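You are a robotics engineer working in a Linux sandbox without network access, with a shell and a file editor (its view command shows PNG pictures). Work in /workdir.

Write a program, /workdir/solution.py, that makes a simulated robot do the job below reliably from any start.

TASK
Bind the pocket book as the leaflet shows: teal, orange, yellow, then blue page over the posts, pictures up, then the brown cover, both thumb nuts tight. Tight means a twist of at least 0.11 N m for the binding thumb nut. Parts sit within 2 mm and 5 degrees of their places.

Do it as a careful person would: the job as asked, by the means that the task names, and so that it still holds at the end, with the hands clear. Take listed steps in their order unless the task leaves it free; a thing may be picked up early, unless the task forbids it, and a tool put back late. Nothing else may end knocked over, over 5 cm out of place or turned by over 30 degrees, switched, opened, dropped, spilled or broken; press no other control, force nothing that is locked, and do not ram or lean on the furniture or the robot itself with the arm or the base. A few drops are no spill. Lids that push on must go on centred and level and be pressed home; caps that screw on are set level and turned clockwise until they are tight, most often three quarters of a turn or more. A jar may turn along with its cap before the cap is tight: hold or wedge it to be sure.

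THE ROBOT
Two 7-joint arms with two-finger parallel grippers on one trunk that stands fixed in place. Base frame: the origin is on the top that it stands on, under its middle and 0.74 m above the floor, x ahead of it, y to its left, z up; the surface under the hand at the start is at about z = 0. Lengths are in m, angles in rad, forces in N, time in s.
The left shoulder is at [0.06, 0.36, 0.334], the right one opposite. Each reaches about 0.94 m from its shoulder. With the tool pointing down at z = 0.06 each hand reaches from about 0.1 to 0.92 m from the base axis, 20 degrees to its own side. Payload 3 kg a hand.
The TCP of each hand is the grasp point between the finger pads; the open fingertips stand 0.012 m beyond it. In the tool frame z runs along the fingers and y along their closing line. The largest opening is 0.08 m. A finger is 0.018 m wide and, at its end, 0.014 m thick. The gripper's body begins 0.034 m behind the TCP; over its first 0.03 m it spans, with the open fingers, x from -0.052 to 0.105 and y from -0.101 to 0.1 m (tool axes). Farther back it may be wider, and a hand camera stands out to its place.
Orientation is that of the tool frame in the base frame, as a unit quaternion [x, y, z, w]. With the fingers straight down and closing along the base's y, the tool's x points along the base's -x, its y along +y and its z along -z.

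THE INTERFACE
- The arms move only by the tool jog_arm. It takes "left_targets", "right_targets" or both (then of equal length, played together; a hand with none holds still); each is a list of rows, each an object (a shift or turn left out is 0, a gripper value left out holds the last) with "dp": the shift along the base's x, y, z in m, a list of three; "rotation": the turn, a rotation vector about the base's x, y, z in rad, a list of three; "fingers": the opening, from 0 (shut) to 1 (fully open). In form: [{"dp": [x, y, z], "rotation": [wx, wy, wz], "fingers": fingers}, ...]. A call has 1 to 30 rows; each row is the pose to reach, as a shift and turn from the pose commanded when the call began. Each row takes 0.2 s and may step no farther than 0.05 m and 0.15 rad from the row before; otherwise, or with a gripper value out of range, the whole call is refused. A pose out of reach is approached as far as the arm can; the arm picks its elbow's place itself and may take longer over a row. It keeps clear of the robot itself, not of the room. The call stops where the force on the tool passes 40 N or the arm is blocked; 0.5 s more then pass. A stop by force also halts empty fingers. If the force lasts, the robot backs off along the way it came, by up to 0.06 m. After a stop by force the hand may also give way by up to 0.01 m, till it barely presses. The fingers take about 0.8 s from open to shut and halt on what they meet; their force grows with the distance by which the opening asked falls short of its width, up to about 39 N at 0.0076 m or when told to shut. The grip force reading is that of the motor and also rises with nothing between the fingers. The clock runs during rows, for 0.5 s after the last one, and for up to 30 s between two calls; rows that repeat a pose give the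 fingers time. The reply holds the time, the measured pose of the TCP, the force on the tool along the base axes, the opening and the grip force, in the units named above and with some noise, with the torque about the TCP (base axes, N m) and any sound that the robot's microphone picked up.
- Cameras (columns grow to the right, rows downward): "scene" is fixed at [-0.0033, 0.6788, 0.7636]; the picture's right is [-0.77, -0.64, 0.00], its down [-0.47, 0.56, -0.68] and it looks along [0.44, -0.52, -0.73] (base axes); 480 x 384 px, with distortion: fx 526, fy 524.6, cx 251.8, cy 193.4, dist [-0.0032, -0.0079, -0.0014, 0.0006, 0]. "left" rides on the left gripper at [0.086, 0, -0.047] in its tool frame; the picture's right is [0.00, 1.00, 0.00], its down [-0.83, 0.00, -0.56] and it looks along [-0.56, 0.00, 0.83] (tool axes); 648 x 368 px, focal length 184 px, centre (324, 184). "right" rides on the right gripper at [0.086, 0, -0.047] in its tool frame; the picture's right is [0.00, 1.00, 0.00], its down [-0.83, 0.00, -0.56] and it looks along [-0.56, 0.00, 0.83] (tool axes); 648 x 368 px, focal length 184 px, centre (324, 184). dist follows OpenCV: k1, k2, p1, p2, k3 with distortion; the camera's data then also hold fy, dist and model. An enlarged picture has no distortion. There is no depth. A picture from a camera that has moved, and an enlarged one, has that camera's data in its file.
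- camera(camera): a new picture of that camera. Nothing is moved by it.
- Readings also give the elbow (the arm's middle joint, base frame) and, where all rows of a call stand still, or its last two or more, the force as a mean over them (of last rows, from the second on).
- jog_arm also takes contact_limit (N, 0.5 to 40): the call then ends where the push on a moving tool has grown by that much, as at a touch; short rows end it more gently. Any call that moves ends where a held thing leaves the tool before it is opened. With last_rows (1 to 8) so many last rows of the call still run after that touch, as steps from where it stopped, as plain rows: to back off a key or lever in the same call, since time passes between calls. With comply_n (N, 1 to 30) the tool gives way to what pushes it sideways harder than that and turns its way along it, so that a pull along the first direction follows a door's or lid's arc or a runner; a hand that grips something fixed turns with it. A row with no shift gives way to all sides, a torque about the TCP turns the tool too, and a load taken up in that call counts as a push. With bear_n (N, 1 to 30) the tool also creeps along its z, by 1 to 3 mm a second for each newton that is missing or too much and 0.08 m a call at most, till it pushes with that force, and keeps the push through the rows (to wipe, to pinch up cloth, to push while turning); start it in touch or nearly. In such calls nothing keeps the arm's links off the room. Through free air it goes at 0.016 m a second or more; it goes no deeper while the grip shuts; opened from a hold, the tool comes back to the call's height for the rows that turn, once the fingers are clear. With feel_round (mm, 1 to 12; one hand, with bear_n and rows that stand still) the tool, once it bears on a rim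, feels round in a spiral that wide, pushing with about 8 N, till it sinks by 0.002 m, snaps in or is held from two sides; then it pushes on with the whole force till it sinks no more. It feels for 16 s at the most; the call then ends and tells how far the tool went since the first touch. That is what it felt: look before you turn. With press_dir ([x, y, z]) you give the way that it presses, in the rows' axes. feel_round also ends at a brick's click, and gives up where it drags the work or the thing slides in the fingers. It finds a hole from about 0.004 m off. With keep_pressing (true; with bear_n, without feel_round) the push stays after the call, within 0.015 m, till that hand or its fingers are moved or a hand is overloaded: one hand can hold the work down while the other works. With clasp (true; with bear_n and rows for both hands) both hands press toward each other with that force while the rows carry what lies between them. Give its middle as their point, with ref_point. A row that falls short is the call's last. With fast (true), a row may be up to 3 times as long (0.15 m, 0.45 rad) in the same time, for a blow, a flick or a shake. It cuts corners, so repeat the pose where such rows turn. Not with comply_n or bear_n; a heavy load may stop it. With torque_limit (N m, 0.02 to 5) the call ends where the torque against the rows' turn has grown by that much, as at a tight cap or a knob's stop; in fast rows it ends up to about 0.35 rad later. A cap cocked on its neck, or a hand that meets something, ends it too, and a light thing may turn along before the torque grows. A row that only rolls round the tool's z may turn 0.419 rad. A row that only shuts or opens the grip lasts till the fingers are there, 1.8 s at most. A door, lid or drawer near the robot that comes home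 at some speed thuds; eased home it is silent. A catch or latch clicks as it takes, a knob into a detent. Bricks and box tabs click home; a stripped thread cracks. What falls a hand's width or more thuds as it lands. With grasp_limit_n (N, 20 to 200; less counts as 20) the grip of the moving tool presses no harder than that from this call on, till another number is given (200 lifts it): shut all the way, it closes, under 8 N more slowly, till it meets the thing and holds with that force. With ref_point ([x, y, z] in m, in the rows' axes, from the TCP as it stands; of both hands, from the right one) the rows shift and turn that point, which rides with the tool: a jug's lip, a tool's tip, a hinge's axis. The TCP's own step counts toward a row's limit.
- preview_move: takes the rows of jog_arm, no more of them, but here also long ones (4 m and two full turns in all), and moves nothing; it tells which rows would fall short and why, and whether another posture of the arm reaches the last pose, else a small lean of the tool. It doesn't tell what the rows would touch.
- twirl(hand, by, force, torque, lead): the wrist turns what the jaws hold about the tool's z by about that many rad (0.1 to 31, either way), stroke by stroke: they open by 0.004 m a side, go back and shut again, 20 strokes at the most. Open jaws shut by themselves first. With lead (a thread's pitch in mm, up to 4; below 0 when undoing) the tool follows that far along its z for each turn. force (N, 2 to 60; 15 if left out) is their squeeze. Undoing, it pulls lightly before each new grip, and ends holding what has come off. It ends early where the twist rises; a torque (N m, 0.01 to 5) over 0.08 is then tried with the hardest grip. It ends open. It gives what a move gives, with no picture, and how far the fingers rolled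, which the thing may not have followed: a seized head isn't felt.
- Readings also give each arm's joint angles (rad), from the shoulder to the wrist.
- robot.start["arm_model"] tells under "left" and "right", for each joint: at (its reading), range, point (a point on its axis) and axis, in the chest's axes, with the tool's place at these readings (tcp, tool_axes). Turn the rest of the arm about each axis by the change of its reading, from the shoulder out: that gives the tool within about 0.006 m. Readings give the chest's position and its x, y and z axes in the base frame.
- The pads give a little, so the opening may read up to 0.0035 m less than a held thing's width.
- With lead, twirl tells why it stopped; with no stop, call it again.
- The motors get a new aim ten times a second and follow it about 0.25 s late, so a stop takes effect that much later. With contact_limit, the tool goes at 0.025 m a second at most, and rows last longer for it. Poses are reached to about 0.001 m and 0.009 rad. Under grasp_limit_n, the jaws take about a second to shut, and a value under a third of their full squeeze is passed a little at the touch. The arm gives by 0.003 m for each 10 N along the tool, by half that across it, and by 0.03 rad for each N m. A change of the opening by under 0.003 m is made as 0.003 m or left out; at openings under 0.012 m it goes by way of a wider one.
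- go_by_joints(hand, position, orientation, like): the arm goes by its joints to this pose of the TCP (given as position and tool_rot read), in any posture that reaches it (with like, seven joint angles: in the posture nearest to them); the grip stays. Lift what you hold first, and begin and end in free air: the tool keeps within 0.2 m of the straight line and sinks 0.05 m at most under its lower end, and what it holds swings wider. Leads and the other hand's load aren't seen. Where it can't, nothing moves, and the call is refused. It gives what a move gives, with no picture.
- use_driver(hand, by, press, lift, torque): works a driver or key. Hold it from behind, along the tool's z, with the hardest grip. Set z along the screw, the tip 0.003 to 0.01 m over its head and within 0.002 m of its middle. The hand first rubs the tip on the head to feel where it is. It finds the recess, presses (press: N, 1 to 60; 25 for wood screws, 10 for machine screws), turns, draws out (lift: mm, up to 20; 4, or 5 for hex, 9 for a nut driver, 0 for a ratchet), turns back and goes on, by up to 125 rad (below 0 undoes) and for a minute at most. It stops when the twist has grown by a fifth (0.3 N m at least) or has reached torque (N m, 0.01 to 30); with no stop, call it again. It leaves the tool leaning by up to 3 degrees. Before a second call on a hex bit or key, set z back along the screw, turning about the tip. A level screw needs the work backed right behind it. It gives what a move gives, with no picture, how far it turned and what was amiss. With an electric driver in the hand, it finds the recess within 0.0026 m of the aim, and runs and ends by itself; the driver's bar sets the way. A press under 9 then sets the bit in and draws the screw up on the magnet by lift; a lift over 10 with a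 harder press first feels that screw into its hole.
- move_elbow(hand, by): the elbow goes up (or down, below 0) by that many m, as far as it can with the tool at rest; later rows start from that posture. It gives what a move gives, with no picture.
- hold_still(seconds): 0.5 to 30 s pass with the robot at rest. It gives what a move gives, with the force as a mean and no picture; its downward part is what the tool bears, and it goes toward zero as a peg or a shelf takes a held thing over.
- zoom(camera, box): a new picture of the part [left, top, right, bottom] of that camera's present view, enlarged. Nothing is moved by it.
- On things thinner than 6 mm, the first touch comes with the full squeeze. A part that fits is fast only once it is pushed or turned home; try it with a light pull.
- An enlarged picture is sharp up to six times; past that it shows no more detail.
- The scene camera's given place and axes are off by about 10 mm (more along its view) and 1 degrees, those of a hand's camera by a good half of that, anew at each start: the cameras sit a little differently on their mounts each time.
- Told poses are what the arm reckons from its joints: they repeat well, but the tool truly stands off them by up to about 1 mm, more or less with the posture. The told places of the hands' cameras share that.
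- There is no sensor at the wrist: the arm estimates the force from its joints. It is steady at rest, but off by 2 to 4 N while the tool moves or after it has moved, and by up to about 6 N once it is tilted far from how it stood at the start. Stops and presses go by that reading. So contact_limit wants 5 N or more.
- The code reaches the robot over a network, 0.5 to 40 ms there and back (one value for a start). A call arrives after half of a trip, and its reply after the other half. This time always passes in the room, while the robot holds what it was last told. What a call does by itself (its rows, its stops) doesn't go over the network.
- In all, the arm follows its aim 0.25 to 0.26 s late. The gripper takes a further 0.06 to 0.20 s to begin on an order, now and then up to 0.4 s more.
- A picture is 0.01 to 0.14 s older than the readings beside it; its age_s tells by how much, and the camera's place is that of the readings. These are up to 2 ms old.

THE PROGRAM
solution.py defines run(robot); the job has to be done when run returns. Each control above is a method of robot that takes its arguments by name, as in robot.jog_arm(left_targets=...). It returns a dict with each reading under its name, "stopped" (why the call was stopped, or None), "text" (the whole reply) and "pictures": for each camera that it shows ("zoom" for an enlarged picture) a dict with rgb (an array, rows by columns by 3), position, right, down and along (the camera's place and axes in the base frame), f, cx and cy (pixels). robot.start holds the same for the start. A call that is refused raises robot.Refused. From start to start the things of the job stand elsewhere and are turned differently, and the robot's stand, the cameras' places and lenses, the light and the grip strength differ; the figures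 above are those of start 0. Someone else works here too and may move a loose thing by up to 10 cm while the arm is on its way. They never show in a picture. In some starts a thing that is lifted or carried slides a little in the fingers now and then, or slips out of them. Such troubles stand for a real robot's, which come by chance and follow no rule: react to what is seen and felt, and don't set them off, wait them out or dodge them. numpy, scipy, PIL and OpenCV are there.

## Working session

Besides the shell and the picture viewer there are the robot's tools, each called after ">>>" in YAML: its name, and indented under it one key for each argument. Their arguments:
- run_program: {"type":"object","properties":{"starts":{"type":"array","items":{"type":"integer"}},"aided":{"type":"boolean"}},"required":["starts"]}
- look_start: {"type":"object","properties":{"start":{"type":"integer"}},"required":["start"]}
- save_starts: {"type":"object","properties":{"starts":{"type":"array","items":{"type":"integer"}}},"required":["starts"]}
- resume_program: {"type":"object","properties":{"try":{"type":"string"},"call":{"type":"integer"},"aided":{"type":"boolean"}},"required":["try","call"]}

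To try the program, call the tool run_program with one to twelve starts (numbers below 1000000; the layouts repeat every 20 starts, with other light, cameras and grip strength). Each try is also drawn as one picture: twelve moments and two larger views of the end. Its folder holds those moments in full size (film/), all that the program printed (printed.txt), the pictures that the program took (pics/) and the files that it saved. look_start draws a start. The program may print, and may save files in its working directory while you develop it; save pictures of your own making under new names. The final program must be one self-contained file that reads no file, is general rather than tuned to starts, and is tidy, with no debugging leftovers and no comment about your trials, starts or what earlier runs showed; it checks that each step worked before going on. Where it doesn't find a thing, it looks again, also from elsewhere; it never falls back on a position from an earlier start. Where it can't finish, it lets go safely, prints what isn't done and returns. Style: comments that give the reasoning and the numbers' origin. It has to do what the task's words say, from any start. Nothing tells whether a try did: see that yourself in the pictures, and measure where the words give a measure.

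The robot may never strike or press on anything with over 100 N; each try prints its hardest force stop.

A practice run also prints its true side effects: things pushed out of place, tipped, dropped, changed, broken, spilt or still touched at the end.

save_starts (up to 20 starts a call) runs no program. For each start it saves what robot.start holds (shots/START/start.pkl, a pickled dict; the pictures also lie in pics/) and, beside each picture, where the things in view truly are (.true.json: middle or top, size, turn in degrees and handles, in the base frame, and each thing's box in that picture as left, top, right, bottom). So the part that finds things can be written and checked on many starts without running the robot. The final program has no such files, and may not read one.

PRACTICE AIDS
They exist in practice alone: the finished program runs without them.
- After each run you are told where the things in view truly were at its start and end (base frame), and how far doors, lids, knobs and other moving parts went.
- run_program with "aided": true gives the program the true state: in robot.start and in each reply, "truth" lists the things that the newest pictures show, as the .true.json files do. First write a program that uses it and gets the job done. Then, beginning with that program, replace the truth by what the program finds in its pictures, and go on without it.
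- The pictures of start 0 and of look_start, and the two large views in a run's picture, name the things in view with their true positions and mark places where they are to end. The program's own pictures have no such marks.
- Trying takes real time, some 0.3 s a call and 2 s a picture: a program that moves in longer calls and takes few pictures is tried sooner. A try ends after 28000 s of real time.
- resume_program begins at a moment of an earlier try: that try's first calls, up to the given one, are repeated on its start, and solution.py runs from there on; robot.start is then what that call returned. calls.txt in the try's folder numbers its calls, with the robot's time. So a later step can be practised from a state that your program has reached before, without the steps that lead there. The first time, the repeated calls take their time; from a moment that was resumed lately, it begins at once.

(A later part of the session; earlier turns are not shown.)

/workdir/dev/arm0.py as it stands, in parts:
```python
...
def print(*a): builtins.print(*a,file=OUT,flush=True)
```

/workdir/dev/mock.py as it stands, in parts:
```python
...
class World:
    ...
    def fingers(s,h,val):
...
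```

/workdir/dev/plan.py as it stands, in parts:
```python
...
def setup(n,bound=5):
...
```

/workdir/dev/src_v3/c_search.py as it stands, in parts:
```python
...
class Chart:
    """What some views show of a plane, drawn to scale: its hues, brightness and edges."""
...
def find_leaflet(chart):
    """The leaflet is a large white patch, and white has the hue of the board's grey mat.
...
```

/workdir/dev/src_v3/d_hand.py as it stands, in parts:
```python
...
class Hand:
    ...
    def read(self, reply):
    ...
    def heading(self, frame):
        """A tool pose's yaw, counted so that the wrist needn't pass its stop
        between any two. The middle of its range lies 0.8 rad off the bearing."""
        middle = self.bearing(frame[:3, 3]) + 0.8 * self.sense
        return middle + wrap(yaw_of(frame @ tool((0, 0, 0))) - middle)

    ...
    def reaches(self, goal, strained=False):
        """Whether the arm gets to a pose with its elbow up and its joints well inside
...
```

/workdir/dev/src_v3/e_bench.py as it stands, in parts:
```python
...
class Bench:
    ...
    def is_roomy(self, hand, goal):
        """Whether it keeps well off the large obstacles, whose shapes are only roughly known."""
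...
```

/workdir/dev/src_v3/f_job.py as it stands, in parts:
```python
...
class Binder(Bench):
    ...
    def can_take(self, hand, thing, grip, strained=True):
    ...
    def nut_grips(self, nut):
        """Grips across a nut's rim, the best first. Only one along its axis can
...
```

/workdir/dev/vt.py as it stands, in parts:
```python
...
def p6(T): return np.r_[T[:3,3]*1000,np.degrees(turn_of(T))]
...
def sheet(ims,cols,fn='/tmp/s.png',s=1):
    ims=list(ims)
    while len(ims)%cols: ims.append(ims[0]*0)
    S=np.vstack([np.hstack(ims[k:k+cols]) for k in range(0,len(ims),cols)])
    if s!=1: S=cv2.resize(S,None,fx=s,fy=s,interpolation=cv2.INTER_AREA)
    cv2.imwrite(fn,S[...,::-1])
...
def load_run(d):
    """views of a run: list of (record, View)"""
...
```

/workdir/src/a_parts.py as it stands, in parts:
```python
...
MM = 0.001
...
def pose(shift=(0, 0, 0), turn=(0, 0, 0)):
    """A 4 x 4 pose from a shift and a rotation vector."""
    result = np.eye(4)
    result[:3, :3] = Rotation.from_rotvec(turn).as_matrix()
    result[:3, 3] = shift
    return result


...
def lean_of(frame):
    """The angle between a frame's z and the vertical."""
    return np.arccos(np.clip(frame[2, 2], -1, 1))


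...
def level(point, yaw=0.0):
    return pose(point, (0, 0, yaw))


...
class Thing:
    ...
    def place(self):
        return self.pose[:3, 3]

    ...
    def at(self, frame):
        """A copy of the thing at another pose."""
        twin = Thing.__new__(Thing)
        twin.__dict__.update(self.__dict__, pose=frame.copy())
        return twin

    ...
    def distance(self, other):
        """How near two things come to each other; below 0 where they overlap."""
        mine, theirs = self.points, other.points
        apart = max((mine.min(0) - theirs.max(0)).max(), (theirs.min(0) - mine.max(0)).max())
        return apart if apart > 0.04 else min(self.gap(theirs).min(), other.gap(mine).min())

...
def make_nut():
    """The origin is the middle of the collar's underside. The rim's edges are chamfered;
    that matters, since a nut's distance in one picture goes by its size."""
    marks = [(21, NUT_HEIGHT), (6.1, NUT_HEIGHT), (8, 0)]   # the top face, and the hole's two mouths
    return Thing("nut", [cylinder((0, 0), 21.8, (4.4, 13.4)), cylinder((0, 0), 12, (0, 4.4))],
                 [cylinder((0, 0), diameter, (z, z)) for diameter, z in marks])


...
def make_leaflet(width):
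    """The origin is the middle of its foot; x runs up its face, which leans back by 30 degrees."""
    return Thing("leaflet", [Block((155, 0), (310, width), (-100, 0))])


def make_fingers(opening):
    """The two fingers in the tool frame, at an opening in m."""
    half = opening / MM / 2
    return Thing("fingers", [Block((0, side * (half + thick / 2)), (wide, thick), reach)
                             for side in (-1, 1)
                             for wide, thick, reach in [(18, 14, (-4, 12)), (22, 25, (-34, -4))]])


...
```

```bash
cd /workdir; for s in 27 24; do echo == $s; grep -v "posts \[\| track \| book 0\.\|preview" runs/040_start$s/dbg.txt | sed -n '/STAGE nuts/,$p' | cut -c1-170 | head -120; done | head -170
```

```text
== 27
133 135.2 STAGE nuts leaflet@[527.3 380.    0.    0.  -60.    0. ] err[ -97.    20.  -132.2] yaw 0.0 tilt 60/0 cpu 21
154 146.9    swivel right [ 0.6   0.9   0.81  1.56 -0.87  1.28 -0.41] [ 0.26 -0.15  0.49]
155 149.1    newkey right hand out of reach, approached as far as the arm can row 1
155 149.1    raised [ 1.    0.71  0.27  1.6  -0.45  1.09 -0.61] [ 0.18 -0.12  0.52] [-0.48 -0.02 -0.4  -0.1  -0.1   0.05]
161 149.1    elbow would reach -0.412
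161 149.1    no way to right [276.6  252.47  97.37 154.7  -41.45  56.47]
167 149.1    elbow would reach -0.416
167 149.1    swivel right [ 1.    0.71  0.27  1.6  -0.45  1.09 -0.61] [ 0.18 -0.12  0.52]
168 151.1    raised [ 1.    0.71  0.27  1.6  -0.45  1.09 -0.61] [ 0.18 -0.12  0.52] [-0.33 -0.01 -0.15  0.02 -0.17 -0.09]
174 151.1    elbow would reach -0.416
174 151.1    no way to right [291.02 244.14 106.16 161.92 -43.39  41.35]
181 151.1    swivel right [ 1.    0.71  0.27  1.6  -0.45  1.09 -0.61] [ 0.18 -0.12  0.52]
182 153.1    raised [ 1.    0.71  0.27  1.6  -0.45  1.09 -0.61] [ 0.18 -0.12  0.52] [-0.33 -0.01 -0.15  0.02 -0.17 -0.09]
189 153.1    no way to right [296.12 271.11  97.37 132.33 -76.4   48.3 ]
198 161.3 calibrated right [ 5.77 -4.7   8.31 -0.02 -0.23  1.27] [0.8  0.8  0.74 0.77 0.77 0.81] book@[322.1 226.1  18.3  -0.7  -0.   -0.5] err[ 2.1  1.2 -1. ] yaw -0.5 t
198 161.3 book miss 1.0
203 173.8 nuts [(1.68, [0.37, -0.028, 0.008]), (0.81, [0.228, 0.14, 0.008]), (-0.51, [0.298, 0.213, 0.038]), (-0.56, [0.565, 0.468, 0.0])]
209 178.8 found 0.79 nut@[370.9 -26.2   7.9   1.8   1.7   0. ] err[ 1.1  1.6 -1.1] tilt 2/0
213 180.5 grip [ -0.   0.  18.   0. 180.   0.] 0.038 at [ 371.7   -27.09   25.65   -0.   -178.51   -1.19]
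221 193.3 held nut [  0.21   0.21  18.81  -0.16 178.53  -1.75] 0.029
224 196.4    move right at [ 283.6   242.3    63.3  -160.93  -80.38   -0.18] miss [0.11 0.3  4.93] F [-0.3  2.4  1.7] stopped in row 5 (right hand): the force on the tool
224 196.4 offered 1.07 stopped in row 5 (right hand): the force on the tool changed by as much as was asked; the commanded pose now lies on the row's line, as far along a
226 197.5 held nut [  0.76   0.38  18.49  -0.14 178.97  -2.16] 0.033
229 200.8    move right at [ 282.7   242.1    61.2  -161.15  -79.68   -0.18] miss [-0.4   0.5   3.15] F [-0.1 -0.7 -0.9] stopped in row 7 (right hand): the force on the t
229 200.8 offered 2.85 stopped in row 7 (right hand): the force on the tool changed by as much as was asked; the commanded pose now lies on the row's line, as far along a
233 204.2 gap 4.74 rel 338 nz 51 book -1
240 213.8 gap 4.16 rel 91 nz 50 book 0
247 223.7 gap 3.62 rel 206 nz 49 book -1
254 233.6 gap 3.04 rel 319 nz 49 book 0
261 243.5 gap 2.3 rel 73 nz 48 book -1
268 253.2 gap 1.8 rel 186 nz 48 book -1
275 263.5 gap 1.27 rel 301 nz 47 book -1
282 272.5 gap 0.59 rel 92 nz 47 book -1
283 273.7 book miss 1.5
289 281.5 nuts [(0.77, [0.231, 0.143, 0.008]), (0.65, [0.24, 0.122, 0.008]), (-0.38, [0.344, 0.195, 0.018]), (-0.48, [0.355, 0.205, 0.038])]
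295 288.7 found 0.78 nut@[227.8 139.2   8.   -0.2   1.   -0. ] err[ 0.9  1.3 -1. ] tilt 1/0
299 290.3 grip [ -0.   0.  18.   0. 180.   0.] 0.038 at [ 228.88  139.07   25.7    -0.   -179.06   -1.21]
307 303.1 held nut [  0.16  -0.5   18.71  -0.   179.35   0.72] 0.014
310 306.4    move right at [360.5  241.9   62.9  165.16  70.99   0.  ] miss [0.34 0.61 4.94] F [-0.4  2.6 -0.1] stopped in row 7 (right hand): the force on the tool chang
310 306.4 offered 1.06 stopped in row 7 (right hand): the force on the tool changed by as much as was asked; the commanded pose now lies on the row's line, as far along a
312 307.5 held nut [  0.83   0.02  18.56   0.   179.17   0.77] 0.017
315 310.8 offered 3.73 None
319 314.2 gap 4.39 rel 334 nz 51 book -1
326 323.6 gap 4.08 rel 91 nz 50 book -5
333 333.4 gap 3.52 rel 207 nz 50 book -4
341 344.3 gap 2.91 rel 322 nz 49 book -5
349 354.9 gap 2.43 rel 75 nz 48 book -4
356 364.5 gap 1.83 rel 189 nz 48 book -5
363 374.5 gap 1.33 rel 302 nz 47 book -5
370 384.1 gap 0.67 rel 68 nz 47 book -5
371 385.5 STAGE tighten leaflet@[527.3 380.    0.    0.  -60.    0. ] err[ -97.    20.  -132.2] yaw 0.0 tilt 60/0 cpu 50
371 385.5 work pose [311.11 226.13  18.3    0.     0.    34.38] room 10
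371 385.5 book miss 52.5
381 397.3 book miss 1.5
391 414.6 holding 59.1 [ 0.06 -0.3   2.31] [0.27 0.38 0.58]
395 417.1 gap 1.15 rel 92 nz 47 book 34
401 422.7    stroke 3 20.8 20.8 20.8 20.8 rel 32 nz 47 book 34
408 429.2    stroke 3 20.8 20.8 20.8 20.8 rel 332 nz 46 book 34
415 436.0    stroke 3 20.8 20.8 20.8 20.8 rel 272 nz 46 book 34
422 443.2    stroke 3 20.8 20.8 20.8 20.8 rel 212 nz 46 book 34
429 450.1    stroke 3 20.8 20.8 20.8 20.8 rel 153 nz 46 book 34
436 456.6    stroke 3 20.8 20.8 20.8 20.8 rel 93 nz 46 book 34
443 463.1    stroke 3 20.8 20.8 20.8 20.8 rel 33 nz 46 book 34
450 470.2    stroke 3 20.8 20.8 20.8 21.1 rel 339 nz 46 book 34
457 477.2    stroke 3 21.1 20.8 21.3 21.1 rel 339 nz 46 book 34
468 489.8    stroke 7 20.8 21.3 21.1 20.8 21.3 21.3 20.8 21.1 rel 339 nz 46 book 33
470 491.2 gap at end 0.13 rel 339 nz 46 book 33
475 498.4 work pose [ 311.11  226.13   18.3    -0.     -0.   -151.35] room 10
475 498.4 book miss 129.4
485 516.9 book miss 2.4
495 536.3 holding 51.8 [0.06 0.23 2.26] [0.27 0.38 0.58]
499 538.7 gap 0.2 rel 68 nz 47 book 209
505 544.5    stroke 3 21.3 21.3 21.3 21.3 rel 8 nz 47 book 209
512 551.6    stroke 3 21.3 21.3 21.3 21.3 rel 308 nz 46 book 209
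519 558.1    stroke 3 21.3 21.3 21.3 21.3 rel 247 nz 46 book 209
526 564.4    stroke 3 21.3 21.3 21.3 21.3 rel 187 nz 46 book 209
533 570.9    stroke 3 21.3 21.3 21.3 21.3 rel 126 nz 46 book 209
540 577.4    stroke 3 21.3 21.3 21.3 21.3 rel 66 nz 46 book 209
547 583.9    stroke 3 21.3 21.3 21.3 21.3 rel 5 nz 46 book 209
554 590.4    stroke 3 21.3 21.3 21.3 21.3 rel 305 nz 46 book 209
561 596.7    stroke 3 21.3 21.3 21.3 21.3 rel 246 nz 46 book 209
568 603.7    stroke 3 21.3 21.3 20.8 20.8 rel 206 nz 45 book 209
575 610.7    stroke 3 20.8 20.8 20.8 20.8 rel 148 nz 45 book 209
582 617.7    stroke 3 20.8 20.8 20.8 21.1 rel 108 nz 45 book 209
589 624.7    stroke 3 21.1 21.1 20.8 21.3 rel 103 nz 45 book 209
591 626.0 gap at end -0.6 rel 103 nz 45 book 209
596 633.1 work pose [311.11 226.13  18.3    0.     0.    34.38] room 10
596 633.1 book miss 131.3
606 652.4 book miss 3.4
616 669.8 holding 59.1 [-0.44  0.64  2.  ] [0.27 0.38 0.58]
620 672.1 gap 0.11 rel 339 nz 46 book 34
626 678.4    stroke 3 20.8 21.3 20.8 21.1 rel 326 nz 46 book 34
637 690.6    stroke 7 21.1 20.8 21.1 21.3 21.1 20.8 21.3 21.3 rel 323 nz 46 book 34
639 691.9 gap at end 0.1 rel 323 nz 46 book 34
644 698.8 book miss 43.2
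654 710.9 book miss 1.6
664 721.2 book miss 2.0
674 731.3 book miss 1.2
675 732.8    elbow would reach -0.401
675 732.8    elbow would reach -0.407
675 732.8    elbow would reach -0.421
675 732.8    elbow would reach -0.417
675 732.8    elbow would reach -0.395
677 737.9 END elbows {'left': [array([0.02, 0.28, 0.57]), array([0.27, 0.43, 0.66])], 'right': [array([ 0.03, -0.39,  0.45]), array([ 0.29, -0.1 ,  0.66])]} cpu 61
== 24
133 136.2 STAGE nuts leaflet@[465.7  54.8   0.    0.5 -60.    0.9] cpu 21
156 153.6 calibrated right [-1.19 -1.53  6.94 -0.34  0.11 -1.01] [0.73 0.78 0.83 0.73 0.7  0.81] book@[268.6  74.4  18.5  -0.2   0.2   0.3] err[-1.4  0.4 -0.8] yaw 0.3 ti
156 153.6 book miss 0.9
161 168.3 nuts [(1.81, [0.421, -0.167, 0.0]), (1.7, [0.179, -0.035, 0.008]), (0.29, [0.666, -0.052, 0.0]), (-0.47, [0.593, 0.159, 0.0])]
167 174.3 found 0.76 nut@[ 420.6 -170.    -0.6   -0.8    1.4    0. ] err[-1.2  0.1 -0.6] tilt 2/0
171 177.3 SETBACK the nut isn't where it was
184 186.8 book miss 1.1
189 189.6 nuts [(1.81, [0.464, -0.256, 0.0]), (1.71, [0.178, -0.035, 0.008]), (-0.05, [0.654, 0.027, 0.0]), (-0.45, [0.244, 0.061, 0.038])]
195 195.5 found 0.77 nut@[ 464.2 -259.1   -0.5   -0.7    0.8   -0. ] err[-0.7 -0.1 -0.5] tilt 1/0
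199 197.1 grip [ -0.    -0.    18.   -90.   155.88   0.  ] 0.038 at [ 464.3  -258.52   17.05   89.7  -155.36    1.22]
206 208.5 held nut [  -1.93   -0.7    17.77   89.6  -155.69    0.44] 0.011
209 211.9    move right at [231.9   91.6   60.7  161.08  79.82   0.18] miss [-0.27  0.38  2.99] F [ 0.2 -0.5  1.4] stopped in row 7 (right hand): the force on the tool ch
209 211.9 offered 3.01 stopped in row 7 (right hand): the force on the tool changed by as much as was asked; the commanded pose now lies on the row's line, as far along a
213 215.1 gap 4.86 rel 90 nz 51 book 0
220 224.5 gap 4.29 rel 205 nz 50 book -1
227 234.2 gap 3.57 rel 318 nz 49 book -1
234 243.9 gap 3.19 rel 72 nz 49 book -1
241 253.9 gap 1.89 rel 185 nz 48 book -1
248 263.8 gap 1.38 rel 298 nz 48 book 0
255 273.5 gap 0.8 rel 52 nz 47 book 0
256 274.8 book miss 1.4
256 274.8    swivel right [ 0.37  0.37  0.77  2.43 -0.54  0.5  -2.47] [ 0.2  -0.24  0.61]
257 275.8    newkey right hand out of reach, approached as far as the arm can row 1
257 275.8    raised [ 0.54  0.32  0.62  2.44 -0.41  0.47 -2.57] [ 0.18 -0.23  0.61] [ 0.08 -0.05  0.3   0.16 -0.05  0.14]
263 283.4 nuts [(1.7, [0.178, -0.035, 0.008]), (-0.08, [0.654, 0.027, 0.0]), (-0.46, [0.245, 0.062, 0.038]), (-0.5, [0.296, 0.063, 0.038])]
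269 289.7 found 0.74 nut@[179.1 -35.1   8.    0.1   1.    0. ] err[-0.8 -0.1 -1. ] tilt 1/0
273 293.1 grip [ -0.   0.  18.   0. 180.   0.] 0.038 at [ 180.28  -34.97   25.74    0.   -178.94   -0.71]
281 306.0 held nut [  -1.43   -0.7    17.67    0.01 -179.79   -1.  ] 0.012
284 309.4    move right at [ 308.7    93.3    60.1  -166.54  -67.98   -0.36] miss [-0.61  0.51  1.59] F [-0.6 -0.5  1. ] stopped in row 7 (right hand): the force on the t
284 309.4 offered 4.41 stopped in row 7 (right hand): the force on the tool changed by as much as was asked; the commanded pose now lies on the row's line, as far along a
288 312.5 gap 5.49 rel 117 nz 51 book -1
293 318.7 SETBACK the nut isn't to be seen on its post
306 327.0 book miss 3.9
311 336.2 gap 3.75 rel 231 nz 50 book -1
318 345.7 gap 2.87 rel 346 nz 49 book -1
326 356.6 gap 2.41 rel 99 nz 49 book -1
333 365.8 gap 2.01 rel 212 nz 48 book -1
340 375.3 gap 1.47 rel 326 nz 48 book -1
347 385.0 gap 0.97 rel 81 nz 47 book -1
348 386.4 STAGE tighten leaflet@[465.7  54.8   0.    0.5 -60.    0.9] err[ -99.6  -11.2 -132.2] yaw 0.0 tilt 60/0 cpu 54
348 386.4 work pose [240.86  75.06  18.54   0.     0.    22.92] room 6
348 386.4 book miss 47.5
358 398.7 book miss 0.6
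368 416.5 holding 58.8 [-0.47 -0.52  2.62] [0.26 0.28 0.58]
372 418.9 gap 1.27 rel 52 nz 47 book 22
378 424.5    stroke 3 21.3 21.3 21.3 21.3 rel 352 nz 47 book 22
385 431.5    stroke 3 21.3 21.3 21.3 21.3 rel 292 nz 47 book 22
392 438.4    stroke 3 21.3 21.3 21.3 21.3 rel 232 nz 47 book 22
399 444.9    stroke 3 21.3 21.3 21.3 21.3 rel 172 nz 47 book 22
406 451.4    stroke 3 21.3 21.3 21.3 21.3 rel 112 nz 47 book 22
413 457.9    stroke 3 21.3 21.3 21.3 21.3 rel 52 nz 46 book 21
420 464.5    stroke 3 21.3 21.3 21.3 21.3 rel 352 nz 46 book 21
427 471.9    stroke 3 21.3 21.3 21.3 21.3 rel 291 nz 46 book 22
434 478.6    stroke 3 21.3 21.3 21.3 21.3 rel 231 nz 46 book 22
441 485.1    stroke 3 21.3 21.3 21.3 21.3 rel 170 nz 46 book 22
448 491.6    stroke 3 21.3 21.3 21.3 21.3 rel 111 nz 46 book 22
455 498.7    stroke 3 21.3 20.6 20.6 21.3 rel 83 nz 46 book 22
466 510.3    stroke 7 21.3 20.6 20.6 21.3 21.0 20.6 21.0 21.3 rel 81 nz 46 book 22
468 511.7 gap at end -0.09 rel 81 nz 46 book 22
473 519.1 work pose [ 240.86   75.06   18.54   -0.     -0.   -157.08] room 9
473 519.1 book miss 129.2
483 531.0 book miss 2.1
494 552.9 holding 51.8 [-1.99 -0.94  0.77] [0.25 0.28 0.59]
498 555.4 gap 0.9 rel 81 nz 47 book 203
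```

View /workdir/start0/pics/000_scene.png

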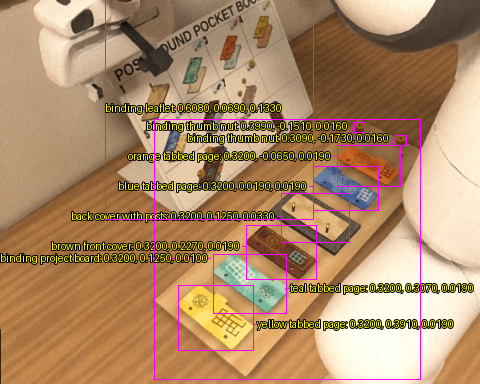

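```bash
cd /workdir; ls runs/040_start27; sed -n 395,403p runs/040_start27/calls.txt | cut -c1-300; grep -n newkey runs/040_start27/dbg.txt | cut -c1-150; cat dev/plan.py; cat dev/vt.py
```

```text
calls.txt
dbg.txt
film
film.png
pics
printed.txt
solution.py
views.pkl
395 417.1 s zoom
396 418.8 s jog_arm
397 419.7 s jog_arm
398 420.7 s jog_arm
399 421.6 s jog_arm
400 422.7 s jog_arm
401 422.8 s zoom
402 424.1 s jog_arm
403 425.5 s jog_arm
16: 29  39.6    newkey left_mean force [-1.2, -0.13, 1.15]
17: 29  39.6    newkey right_mean force [0.24, -0.26, 1.98]
93:155 149.1    newkey right hand out of reach, approached as far as the arm can row 1
"""offline planning harness: Binder with a mock robot and true poses"""
import sys,glob,pickle,json,time,types
import numpy as np
src=''.join(open(f).read() for f in sorted(glob.glob('/workdir/src/*.py')))
exec(compile(src,'src','exec'))
np.set_printoptions(precision=2,suppress=True,linewidth=200)
def p6(T): return np.r_[T[:3,3]*1000,np.degrees(turn_of(T))]
VERB=[False]
def dev_note(*a):
    if VERB[0]: print(*a)
def dev_move(*a): pass
class Mock:
    class Refused(Exception): pass
    def __init__(s,n): s.start=pickle.load(open(f'/workdir/shots/{n}/start.pkl','rb'))
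    def preview_move(s,**k): return dict(text='ok')
def truths(n):
    out={}
    for f in glob.glob(f'/workdir/shots/{n}/pics/*.true.json'):
        d=json.load(open(f)); d=d if isinstance(d,list) else d.get('things',d)
        for t in d: out[(t['name'],tuple(np.round(t['centre'],2)))]=t
    return list(out.values())
def setup(n,bound=5):
    b=Binder(Mock(n)); T=truths(n)
    bd=[t for t in T if 'back cover' in t['name']][0]; c=np.array(bd['centre']); yaw=np.radians(bd['yaw']+90)
    b.board.pose=level((c[0],c[1],0),yaw); b.home=level((c[0],c[1],0.019),yaw)
    b.bound=bound; b.book=make_book(bound).at(b.home); b.posts=b.home.copy()
    ys=dict(orange=-.186,blue=-.102,brown=.102,teal=.186,yellow=.270)
    b.sheets={k:make_sheet(k).at(b.board.pose@pose((0,ys[k],.017))) for k in ORDER[bound:]}
    lf=[t for t in T if 'leaflet' in t['name']]
    if lf:
        lf=lf[0]; b.leaflet=make_leaflet(440).at(level((*lf['centre'][:2],0),np.radians(lf['yaw']+90))@pose((-.097,0,0),(0,-np.pi/3,0)))
    for h in (b.left,b.right): h.pose=RESTS[h.side][0].copy(); h.aim=h.pose.copy()
    return b,[t for t in T if 'nut' in t['name']]
import sys,pickle,time,types,glob
import numpy as np, cv2
np.set_printoptions(precision=2,suppress=True,linewidth=200)
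for f in sorted(glob.glob('/workdir/src/[a-c]_*.py')): exec(compile(open(f).read(),f,'exec'))
PALM=Thing('p',make_palm().blocks[:1])
def H(): return types.SimpleNamespace(correction=np.eye(4))
def mkview(t,hand,w=0.08): return View(t[2],hand,[make_fingers(w).at(t[3]),PALM.at(t[3])])
def p6(T): return np.r_[T[:3,3]*1000,np.degrees(turn_of(T))]
def tr(truth,name): return [t for t in truth if name in t['name']]
def tpose(t):
    dy=0.004 if 'tabbed' in t['name'] else 0
    T=level((t['centre'][0],t['centre'][1],t['foot_top_z'][0]),np.radians(t['yaw']+90))
    return T@pose((0,dy,0))
def draw(view,things,others=(),s=1,rot=True):
    im=cv2.resize(view.rgb.astype(np.uint8),None,fx=s,fy=s,interpolation=cv2.INTER_CUBIC)
    for t in things:
        P,px,d,n=view.outline(t,[o for o in [*things,*others] if o is not t])
        if not len(P): continue
        off,w=view.find_edges(px,n,np.maximum(0.5*MM*view.f/d,0.8))
        for q,ww in zip(px,w): cv2.circle(im,tuple(np.round(((q+0.5)*s-0.5)*16).astype(int)),12,(0,255,0) if ww>0.4 else (255,0,255),-1,cv2.LINE_AA,4)
    return cv2.rotate(im,cv2.ROTATE_180) if rot else im
def sheet(ims,cols,fn='/tmp/s.png',s=1):
    ims=list(ims)
    while len(ims)%cols: ims.append(ims[0]*0)
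    S=np.vstack([np.hstack(ims[k:k+cols]) for k in range(0,len(ims),cols)])
    if s!=1: S=cv2.resize(S,None,fx=s,fy=s,interpolation=cv2.INTER_AREA)
    cv2.imwrite(fn,S[...,::-1])
def ortho(view,T,x0,x1,y0,y1,z,res):
    xs=np.arange(x1,x0,-res); ys=np.arange(y1,y0,-res)
    X,Y=np.meshgrid(xs,ys,indexing='ij'); P=carry(T,np.stack([X,Y,0*X+z],-1)*MM)
    return view.colours(view.project(P)[0]).astype(np.uint8)
def resid(thing,views,sel,others=()):
    out=[]
    for v in views:
        P,px,d,n=v.outline(thing,others)
        if not len(P): continue
        off,w=v.find_edges(px,n,np.maximum(0.6*MM*v.f/d,1)); loc=carry(inverse(thing.pose),P)*1000
        for name,f,outward in sel:
            m=f(loc)&(w>0.3)
            if m.any():
                o=outward(loc[m]); g=((v.project(P[m]+MM*(o@thing.pose[:3,:3].T))[0]-px[m])*n[m]).sum(1)
                k=np.abs(g)>0.4*MM*v.f/d[m]
                out+=[(name,a) for a in off[m][k]/g[k]]
    return {nm:(round(float(np.median([a for n_,a in out if n_==nm])),2),sum(n_==nm for n_,a in out)) for nm,_,_ in sel if any(n_==nm for n_,a in out)}
def wood_of(views): return np.median(np.concatenate([tones(v.rgb)[::4,::4,1:].reshape(-1,2) for v in views]),0)
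def load_run(d):
    """views of a run: list of (record, View)"""
    from PIL import Image
    out=[]
    R=pickle.load(open(d+'/views.pkl','rb'))
    F=sorted(glob.glob(d+'/pics/*_zoom.png'),key=lambda f:int(f.split('/')[-1].split('_')[0]))
    import json
    J=[json.load(open(f[:-3]+'json')) for f in F]; G=[]; k=len(F)-1
    for r in R[::-1]:
        while abs(J[k]['f']-r['f'])>0.2 or np.abs(np.array(J[k]['position'])-r['told'][:3,3]).max()>2e-4: k-=1
        G.append(F[k]); k-=1
    F=G[::-1]
    for r,fn in zip(R,F):
        rgb=np.array(Image.open(fn).convert('RGB'))
        h=types.SimpleNamespace(correction=r['correction'],wood=r['wood'])
        T=r['told']
        v=View(dict(rgb=rgb,f=r['f'],cx=r['centre'][0]+.5,cy=r['centre'][1]+.5,right=T[:3,0],down=T[:3,1],along=T[:3,2],position=T[:3,3]),h,[make_fingers(r['opening']).at(r['tool']),PALM.at(r['tool'])])
        out.append((r,v))
    return out
def rec_things(r):
    o=[]
    for n,p in r['things']:
        t={'board':make_board,'nut':make_nut,'book':lambda:make_book(r['bound'])}.get(n,lambda:make_sheet(n))()
        o.append(t.at(p))
    return o
```

```bash
cd /workdir; for s in 41 58; do echo == $s; grep -v "posts \[\| track \| book 0\.\|preview\|elbow would\|no way to" runs/040_start$s/dbg.txt | sed -n '/STAGE nuts/,$p' | cut -c1-150 | head -45; done
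```

```text
== 41
133 132.5 STAGE nuts leaflet@[507.8 131.9   0.    2.1 -60.    3.6] cpu 22
154 140.9    swivel right [ 0.81  0.67  0.41  1.71 -0.41  1.13 -0.15] [ 0.21 -0.15  0.53]
155 142.5    newkey right hand out of reach, approached as far as the arm can row 1
155 142.5    raised [ 1.02  0.64  0.17  1.72 -0.25  1.09 -0.25] [ 0.18 -0.14  0.54] [ 0.11 -0.18  0.09  0.08  0.04  0.3 ]
186 152.2 calibrated right [-2.44 -2.46  1.   -0.27 -0.58  0.55] [0.84 0.84 0.83 0.76 0.68 0.83] book@[320.5 174.4  18.9   0.1  -0.   -0.2] err[-0.5 -
186 152.2 book miss 1.4
191 164.1 nuts [(1.82, [0.443, -0.12, 0.0]), (1.54, [0.212, -0.032, 0.0]), (-0.46, [0.296, 0.162, 0.038]), (-0.46, [0.578, 0.038, 0.0])]
197 171.3 found 0.8 nut@[ 444.3 -120.8   -0.7   -1.3   -1.7   -0. ] err[ 0.1 -0.7 -0.7] tilt 2/0
201 173.9 grip [ -0.    -0.    18.   -23.49 178.46   0.  ] 0.038 at [ 444.19 -120.44   17.15   23.46 -178.18    0.41]
209 185.9 held nut [  -2.02   -0.14   17.21   22.96 -177.96    0.32] 0.013
212 189.2 offered 3.36 None
216 192.9 gap 4.74 rel 172 nz 51 book -1
223 202.0 gap 4.07 rel 286 nz 50 book -1
230 212.0 gap 3.51 rel 39 nz 49 book -1
237 221.7 gap 2.95 rel 152 nz 49 book -1
244 231.3 gap 2.05 rel 269 nz 48 book -1
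251 241.1 gap 1.56 rel 24 nz 48 book -1
258 250.8 gap 0.94 rel 137 nz 47 book -1
259 252.1 book miss 3.2
265 259.6 nuts [(1.38, [0.211, -0.032, 0.0]), (-0.23, [0.338, 0.146, 0.018]), (-0.45, [0.543, 0.243, 0.0]), (-0.46, [0.532, 0.04, 0.0])]
271 266.4 found 0.79 nut@[216.5 -32.6   5.5 -67.2 -13.2 134.8] err[-0.  -0.2 -0.2] tilt 52/50
275 268.9 grip [  -6.24   -1.67   15.27 -159.26  -20.97  -67.33] 0.03 at [209.05 -30.07  19.55  -8.62 174.03 -16.59]
280 274.0 stand [257.59 -32.14  10.21  -0.01   0.1  166.67] 0.78
291 285.3 found 0.79 nut@[257.6 -32.7   7.9   0.5  -0.2   0. ] err[-0.4 -0.7 -1.1] tilt 1/0
295 286.9 grip [ -0.   0.  18.   0. 180.   0.] 0.038 at [ 257.93  -32.4    26.19    0.   -178.83    0.5 ]
303 299.9 held nut [ -2.78  -0.01  17.37   0.18 179.91   0.16] 0.001
306 302.8    move right at [361.7  194.7   63.2  166.28  68.92   0.18] miss [0.1  1.01 4.99] F [1.1 0.5 2.1] stopped in row 6 (right hand): the force 
306 302.8 offered 1.01 stopped in row 6 (right hand): the force on the tool changed by as much as was asked; the commanded pose now lies on the row's 
308 303.9 held nut [ -2.94   0.07  17.63   0.18 179.74  -0.29] 0.005
311 307.0    move right at [ 362.2   194.5    62.9  -166.59  -68.18   -0.18] miss [0.51 0.69 4.4 ] F [0.4 0.3 1.8] stopped in row 7 (right hand): the 
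311 307.0 offered 1.61 stopped in row 7 (right hand): the force on the tool changed by as much as was asked; the commanded pose now lies on the row's 
314 309.2 SETBACK the nut isn't to be seen on its post
327 317.6 book miss 3.2
332 322.5 nuts [(1.36, [0.357, 0.271, 0.009]), (-0.37, [0.338, 0.145, 0.018]), (-0.51, [0.296, 0.16, 0.039]), (-0.51, [0.53, 0.266, 0.0])]
338 329.2 found 0.8 nut@[354.8 267.   19.8 -54.5  74.8  55.3] err[-0.9 -0.4  0.1] tilt 88/90
342 333.7 SETBACK there is no room for the fingers at the nut
355 346.4 book miss 3.1
360 348.7 nuts [(1.25, [0.359, 0.274, 0.009]), (-0.49, [0.578, 0.038, 0.0]), (-0.5, [0.348, 0.165, 0.039]), (-0.53, [0.296, 0.165, 0.038])]
366 355.8 found 0.82 nut@[355.1 267.   19.9 -54.5  74.2  56.3] err[-0.7 -0.4  0.2] tilt 87/90
370 359.1 SETBACK there is no room for the fingers at the nut
383 369.9 book miss 3.1
388 373.3 nuts [(1.45, [0.358, 0.27, 0.009]), (-0.23, [0.338, 0.144, 0.018]), (-0.44, [0.543, 0.243, 0.0]), (-0.49, [0.532, 0.04, 0.0])]
394 380.6 found 0.81 nut@[355.  267.2  20.1 -54.9  75.2  55.2] err[-0.8 -0.2  0.3] tilt 88/90
398 385.4 SETBACK there is no room for the fingers at the nut
411 396.7 book miss 3.2
== 58
133 135.9 STAGE nuts leaflet@[516.4 159.3   0.    1.  -60.    1.8] cpu 22
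154 144.7    swivel right [ 0.88  0.65  0.33  1.71 -0.35  1.12 -0.2 ] [ 0.2  -0.15  0.54]
155 146.2    newkey right hand out of reach, approached as far as the arm can row 1
155 146.2    raised [ 0.88  0.65  0.33  1.71 -0.35  1.12 -0.2 ] [ 0.2  -0.15  0.54] [0.09 0.11 0.   0.03 0.1  0.09]
170 146.2    swivel right [ 0.88  0.65  0.33  1.71 -0.35  1.12 -0.2 ] [ 0.2  -0.15  0.54]
171 148.3    raised [ 0.88  0.65  0.33  1.71 -0.35  1.12 -0.2 ] [ 0.2  -0.15  0.54] [0.09 0.11 0.   0.03 0.1  0.09]
186 148.3    swivel right [ 0.88  0.65  0.33  1.71 -0.35  1.12 -0.2 ] [ 0.2  -0.15  0.54]
187 150.4    raised [ 0.88  0.65  0.33  1.71 -0.35  1.12 -0.2 ] [ 0.2  -0.15  0.54] [0.19 0.01 0.03 0.03 0.1  0.09]
203 159.4 calibrated right [-3.98  2.5  -7.4   0.22 -0.02  0.03] [0.79 0.83 0.84 0.74 0.62 0.75] book@[321.6 176.9  18.1  -0.2  -0.1  -0.8] err[ 0.6  
203 159.4 book miss 2.0
208 173.4 nuts [(1.82, [0.505, -0.077, 0.0]), (1.61, [0.231, -0.012, 0.008]), (-0.45, [0.297, 0.165, 0.038]), (-0.51, [0.586, 0.08, 0.0])]
214 183.5 found 0.78 nut@[507.1 -76.9  -1.2   0.4   2.2   0. ] err[ 0.4  1.  -1.2] tilt 2/0
222 207.8 SETBACK there is no room for the fingers at the nut
235 230.2 book miss 2.1
240 233.7 nuts [(1.38, [0.507, -0.079, 0.0]), (0.74, [0.231, -0.009, 0.008]), (-0.32, [0.341, 0.146, 0.017]), (-0.5, [0.541, 0.077, 0.0])]
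240 233.7    swivel right [ 1.04 -0.08 -0.81  2.14  0.09  1.64  0.23] [ 0.13 -0.36  0.65]
241 236.0    raised [ 1.04 -0.07 -0.81  2.14  0.09  1.64  0.23] [ 0.13 -0.36  0.65] [ 0.03 -0.02  0.38 -0.06  0.14 -0.14]
247 246.6 found 0.82 nut@[507.3 -77.1  -1.1  -0.8   2.3   0.1] err[ 0.5  1.  -1.1] tilt 2/0
259 283.1 SETBACK there is no room for the fingers at the nut
272 309.1 book miss 2.3
277 312.2 nuts [(1.83, [0.507, -0.079, 0.0]), (1.06, [0.233, -0.012, 0.008]), (-0.41, [0.341, 0.147, 0.017]), (-0.47, [0.299, 0.161, 0.037])]
277 312.2    swivel right [ 1.37  0.03 -0.92  2.07  0.27  1.61  0.39] [ 0.14 -0.32  0.65]
278 314.4    raised [ 1.37  0.03 -0.92  2.07  0.27  1.61  0.39] [ 0.14 -0.32  0.65] [ 0.29 -0.27  0.12 -0.1   0.14  0.07]
284 324.8 found 0.8 nut@[507.4 -77.1  -1.1  -0.7   2.4   0. ] err[ 0.7  1.  -1.1] tilt 2/0
296 354.6 SETBACK there is no room for the fingers at the nut
309 374.3 book miss 2.1
314 376.8 nuts [(1.84, [0.505, -0.077, 0.0]), (1.59, [0.231, -0.012, 0.008]), (-0.47, [0.297, 0.165, 0.038]), (-0.48, [0.586, 0.08, 0.0])]
314 376.8    swivel right [ 1.43  0.27 -0.81  1.83  0.51  1.65  0.49] [ 0.14 -0.23  0.62]
315 379.1    raised [ 1.06  0.21 -0.39  1.84  0.43  1.61  0.56] [ 0.16 -0.25  0.63] [-0.07 -0.12 -0.05  0.11  0.08  0.03]
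321 388.0 found 0.76 nut@[507.3 -77.   -1.    0.4   2.5   0. ] err[ 0.6  0.9 -1. ] tilt 2/0
329 410.4 SETBACK there is no room for the fingers at the nut
342 431.9 book miss 2.0
347 435.4 nuts [(1.44, [0.507, -0.079, 0.0]), (0.73, [0.23, -0.009, 0.008]), (-0.28, [0.341, 0.146, 0.017]), (-0.47, [0.558, 0.281, 0.0])]
347 435.4    swivel right [ 1.33 -0.12 -1.08  2.15  0.05  1.63  0.27] [ 0.13 -0.38  0.65]
348 437.6    raised [ 1.33 -0.12 -1.08  2.15  0.05  1.63  0.27] [ 0.13 -0.38  0.65] [-0.04 -0.1  -0.1   0.06 -0.16 -0.2 ]
354 448.2 found 0.81 nut@[507.3 -77.1  -1.   -0.7   2.5   0.1] err[ 0.6  1.  -1. ] tilt 3/0
362 472.7 SETBACK there is no room for the fingers at the nut
375 496.3 book miss 2.0
375 496.3    swivel right [ 1.77  0.61 -0.61  1.99  0.53  0.71  0.31] [ 0.06 -0.12  0.56]
376 497.8    raised [ 1.34  0.51 -0.16  2.01  0.13  0.63  0.57] [ 0.12 -0.14  0.57] [-0.17 -0.26  0.57 -0.12  0.07  0.08]
381 500.8 nuts [(1.83, [0.507, -0.079, 0.0]), (1.15, [0.231, -0.012, 0.008]), (-0.45, [0.341, 0.148, 0.017]), (-0.47, [0.299, 0.161, 0.038])]
387 512.8 found 0.81 nut@[507.4 -77.1  -1.4  -0.6   2.3   0. ] err[ 0.6  1.  -1.4] tilt 2/0
399 547.9 grip [ -3.03  -3.03  19.13 -60.61 146.32  12.29] 0.038 at [505.82 -78.92  17.49 -60.75 147.05  12.71]
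404 553.4 stand [ 468.78 -115.76    1.25    0.21   -0.59  129.29] -0.39
416 570.4 found 0.78 nut@[ 471.8 -114.9   -1.    -1.4   -1.3    0. ] err[-0.3  1.3 -1. ] tilt 2/0
```

```bash
cd /workdir; cat > /tmp/l1.py <<'E'
exec(open('/workdir/dev/vt.py').read())
ims=[]
for d in sorted(glob.glob('runs/04*_start*')+glob.glob('runs/039_start*')):
    V=load_run(d)
    full=[(r,v) for r,v in V if abs(v.f-184)<3]
    lf=[t for r,v in V for t in (r['truth'] or []) if 'leaflet' in t['name']][0]
    bd=[t for r,v in V for t in (r['truth'] or []) if 'board' in t['name']][0]
    print(d,'true centre',lf['centre'],'yaw',lf['yaw'],{k:lf[k] for k in lf if k not in('centre','yaw','name','box')})
    for r,v in full[:3]:
        v.hand.correction=[q for q,_ in V if q['side']==r['side']][-1]['correction']
        v.hand.wood=[q for q,_ in V if q['side']==r['side']][-1]['wood']
        ch=Chart([v],level(np.array([*bd['centre'][:2],0])+(0.26,0,0)),(0.3,1.0),4*MM)
        L=find_leaflet(ch)
        if L is None: print('   ',r['side'],None); continue
        w=L.blocks[0].half[1]
        print('   ',r['side'],r['call'],p6(L.pose),'ends',np.round(L.place[1]-w,3),np.round(L.place[1]+w,3),'true',round(lf['centre'][1]-.21,3),round(lf['centre'][1]+.21,3))
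        if '58' in d: ims.append(cv2.rotate(v.rgb.astype(np.uint8),cv2.ROTATE_180))
sheet(ims[:2],1)
E
python3 /tmp/l1.py
```

```text
runs/039_start21 true centre [0.604, 0.13, 0.133] yaw -86.0 {'size': [0.42, 0.193, 0.265], 'tilt': 0, 'foot_top_z': [0.0, 0.265]}
    left 9 [508.79 129.52   0.     2.09 -59.97   3.63] ends -0.094 0.354 true -0.08 0.34
    right 128 [510.88 137.58   0.     1.57 -59.99   2.72] ends -0.087 0.362 true -0.08 0.34
    right 160 [507.08 194.11   0.     1.57 -59.99   2.72] ends -0.07 0.458 true -0.08 0.34
runs/039_start27 true centre [0.623, 0.356, 0.133] yaw -90.0 {'size': [0.42, 0.193, 0.265], 'tilt': 0, 'foot_top_z': [0.0, 0.265]}
    left 9 [530. 383.   0.   0. -60.   0.] ends 0.149 0.617 true 0.146 0.566
    left 81 [530.2  370.51   0.     0.52 -60.     0.91] ends 0.144 0.597 true 0.146 0.566
    left 98 [530. 385.   0.   0. -60.   0.] ends 0.153 0.617 true 0.146 0.566
runs/039_start37 true centre [0.577, 0.167, 0.133] yaw -91.0 {'size': [0.42, 0.193, 0.265], 'tilt': 0, 'foot_top_z': [0.0, 0.265]}
    left 9 [482.31 176.9    0.    -1.05 -59.99  -1.81] ends -0.051 0.405 true -0.043 0.377
    right 128 [486.65 194.68   0.    -1.05 -59.99  -1.81] ends -0.036 0.425 true -0.043 0.377
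    right 177 [484.31 180.34   0.    -0.52 -60.    -0.91] ends -0.044 0.405 true -0.043 0.377
runs/039_start38 true centre [0.614, 0.165, 0.133] yaw -88.0 {'size': [0.42, 0.193, 0.265], 'tilt': 0, 'foot_top_z': [0.0, 0.265]}
    left 9 [518.84 167.58   0.     1.57 -59.99   2.72] ends -0.059 0.394 true -0.045 0.375
    right 128 [520.59 182.52   0.     0.52 -60.     0.91] ends -0.045 0.411 true -0.045 0.375
    right 180 [521.4  180.21   0.     1.05 -59.99   1.81] ends -0.034 0.394 true -0.045 0.375
runs/040_start24 true centre [0.564, 0.062, 0.133] yaw -89.0 {'size': [0.42, 0.193, 0.265], 'tilt': 0, 'foot_top_z': [0.0, 0.265]}
    left 9 [467.9   56.51   0.     0.52 -60.     0.91] ends -0.174 0.287 true -0.148 0.272
    right 138 [466.59  82.49   0.     0.52 -60.     0.91] ends -0.15 0.315 true -0.148 0.272
    right 161 [467.49  64.07   0.     1.05 -59.99   1.81] ends -0.162 0.29 true -0.148 0.272
runs/040_start27 true centre [0.623, 0.356, 0.133] yaw -90.0 {'size': [0.42, 0.193, 0.265], 'tilt': 0, 'foot_top_z': [0.0, 0.265]}
    left 9 [530. 383.   0.   0. -60.   0.] ends 0.149 0.617 true 0.146 0.566
    right 138 [534. 321.   0.   0. -60.   0.] ends 0.065 0.577 true 0.146 0.566
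    right 203 [531.78 450.27   0.    -1.57 -59.99  -2.72] ends 0.195 0.706 true 0.146 0.566
runs/040_start41 true centre [0.604, 0.131, 0.133] yaw -86.0 {'size': [0.42, 0.193, 0.265], 'tilt': 0, 'foot_top_z': [0.0, 0.265]}
    left 9 [508.43 131.97   0.     1.57 -59.99   2.72] ends -0.09 0.354 true -0.079 0.341
    right 138 [508.03 143.64   0.     1.57 -59.99   2.72] ends -0.083 0.37 true -0.079 0.341
    right 191 [510.09 137.33   0.     2.09 -59.97   3.63] ends -0.083 0.358 true -0.079 0.341
runs/040_start58 true centre [0.614, 0.165, 0.133] yaw -88.0 {'size': [0.42, 0.193, 0.265], 'tilt': 0, 'foot_top_z': [0.0, 0.265]}
    left 9 [519.33 170.35   0.     1.05 -59.99   1.81] ends -0.054 0.394 true -0.045 0.375
    right 138 [519.68 182.61   0.     0.52 -60.     0.91] ends -0.045 0.411 true -0.045 0.375
    right 208 [520.64 174.04   0.     1.05 -59.99   1.81] ends -0.05 0.398 true -0.045 0.375
```

View /tmp/s.png

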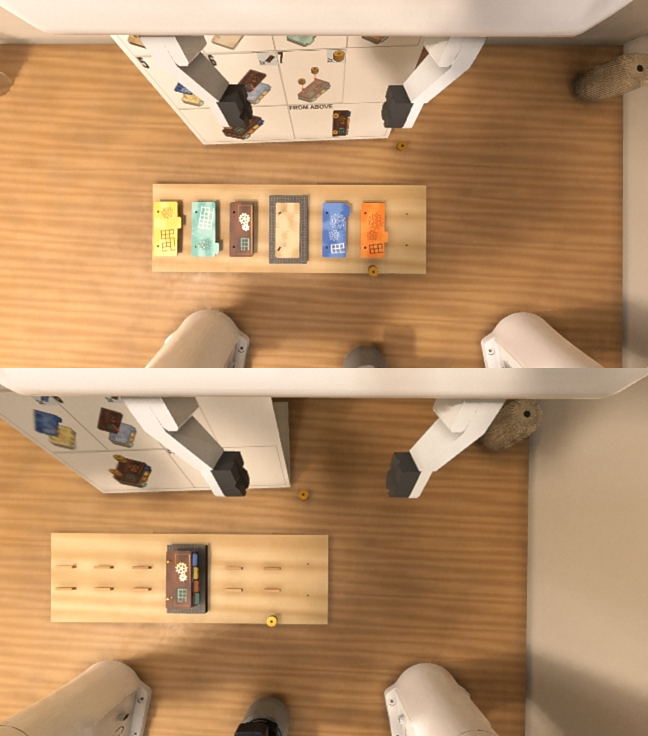

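```bash
cd /workdir; sed -n '/^214 /,/^222 /p' runs/040_start58/dbg.txt | cut -c1-200; cat > /tmp/l2.py <<'E'
exec(open('/workdir/dev/plan.py').read())
R=pickle.load(open('runs/040_start58/views.pkl','rb'))
b,N=setup(18)
r=[r for r in R if r['call']>=214][0]
b.leaflet=make_leaflet(450).at(r['leaflet']); print(p6(r['leaflet']))
h=b.right
for op in (0.08,0.038):
  h.fingers=make_fingers(op).at(np.eye(4))
  nut=make_nut().at(level((.5071,-.077,0))); b.nuts=[nut]
  G=b.nut_grips(nut); t0=time.time()
  ok=[]
  for i,g in enumerate(G):
    goal=nut.pose@g.pose
    c=(b.is_roomy(h,goal),h.reaches(goal),h.reaches(goal,True))
    if c[0] and c[2] and b.can_take(h,nut,g,True): ok.append((i,round(np.degrees(h.heading(goal))),round(np.degrees(np.pi-lean_of(goal))),c[1],round(1000*min(h.palm.at(goal).distance(b.leaflet),h.fingers.at(goal).distance(b.leaflet)))))
  print(op,len(G),len(ok),ok[:30],time.time()-t0)
E
python3 /tmp/l2.py
```

```text
214 183.5 found 0.78 nut@[507.1 -76.9  -1.2   0.4   2.2   0. ] err[ 0.4  1.  -1.2] tilt 2/0
218 197.6 track 0.82 moved [ 0.65  0.16 -0.89 -1.15  0.36 -0.  ] nut@[507.7 -76.8  -0.9  -1.1   0.4  -0. ] err[ 0.8  1.3 -0.9] tilt 1/0
222 207.8 track 0.83 moved [ 0.71  0.59 -0.47 -0.13  1.02  0.  ] nut@[508.5 -76.2  -1.4  -0.1   1.    0. ] err[ 1.6  1.8 -1.4] tilt 1/0
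[516.37 159.29   0.     1.05 -59.99   1.81]
0.08 864 16 [(132, 45, 23, False, 24), (139, 60, 23, False, 25), (246, 15, 11, True, 15), (280, 45, 23, False, 24), (291, 60, 11, True, 15), (295, 60, 23, False, 25), (305, 15, 23, False, 21), (322, 30, 23, False, 28), (340, 45, 23, False, 26), (355, 60, 23, False, 25), (478, 15, 11, True, 15), (516, 60, 11, True, 15), (526, 15, 23, False, 21), (540, 30, 23, False, 28), (551, 45, 23, False, 26), (561, 60, 23, False, 25)] 4.255671501159668
0.038 864 10 [(132, 45, 23, False, 19), (246, 15, 11, True, 15), (280, 45, 23, False, 19), (305, 15, 23, False, 18), (322, 30, 23, False, 22), (340, 45, 23, False, 19), (478, 15, 11, True, 15), (526, 15, 23, False, 18), (540, 30, 23, False, 22), (551, 45, 23, False, 19)] 4.1351118087768555
```

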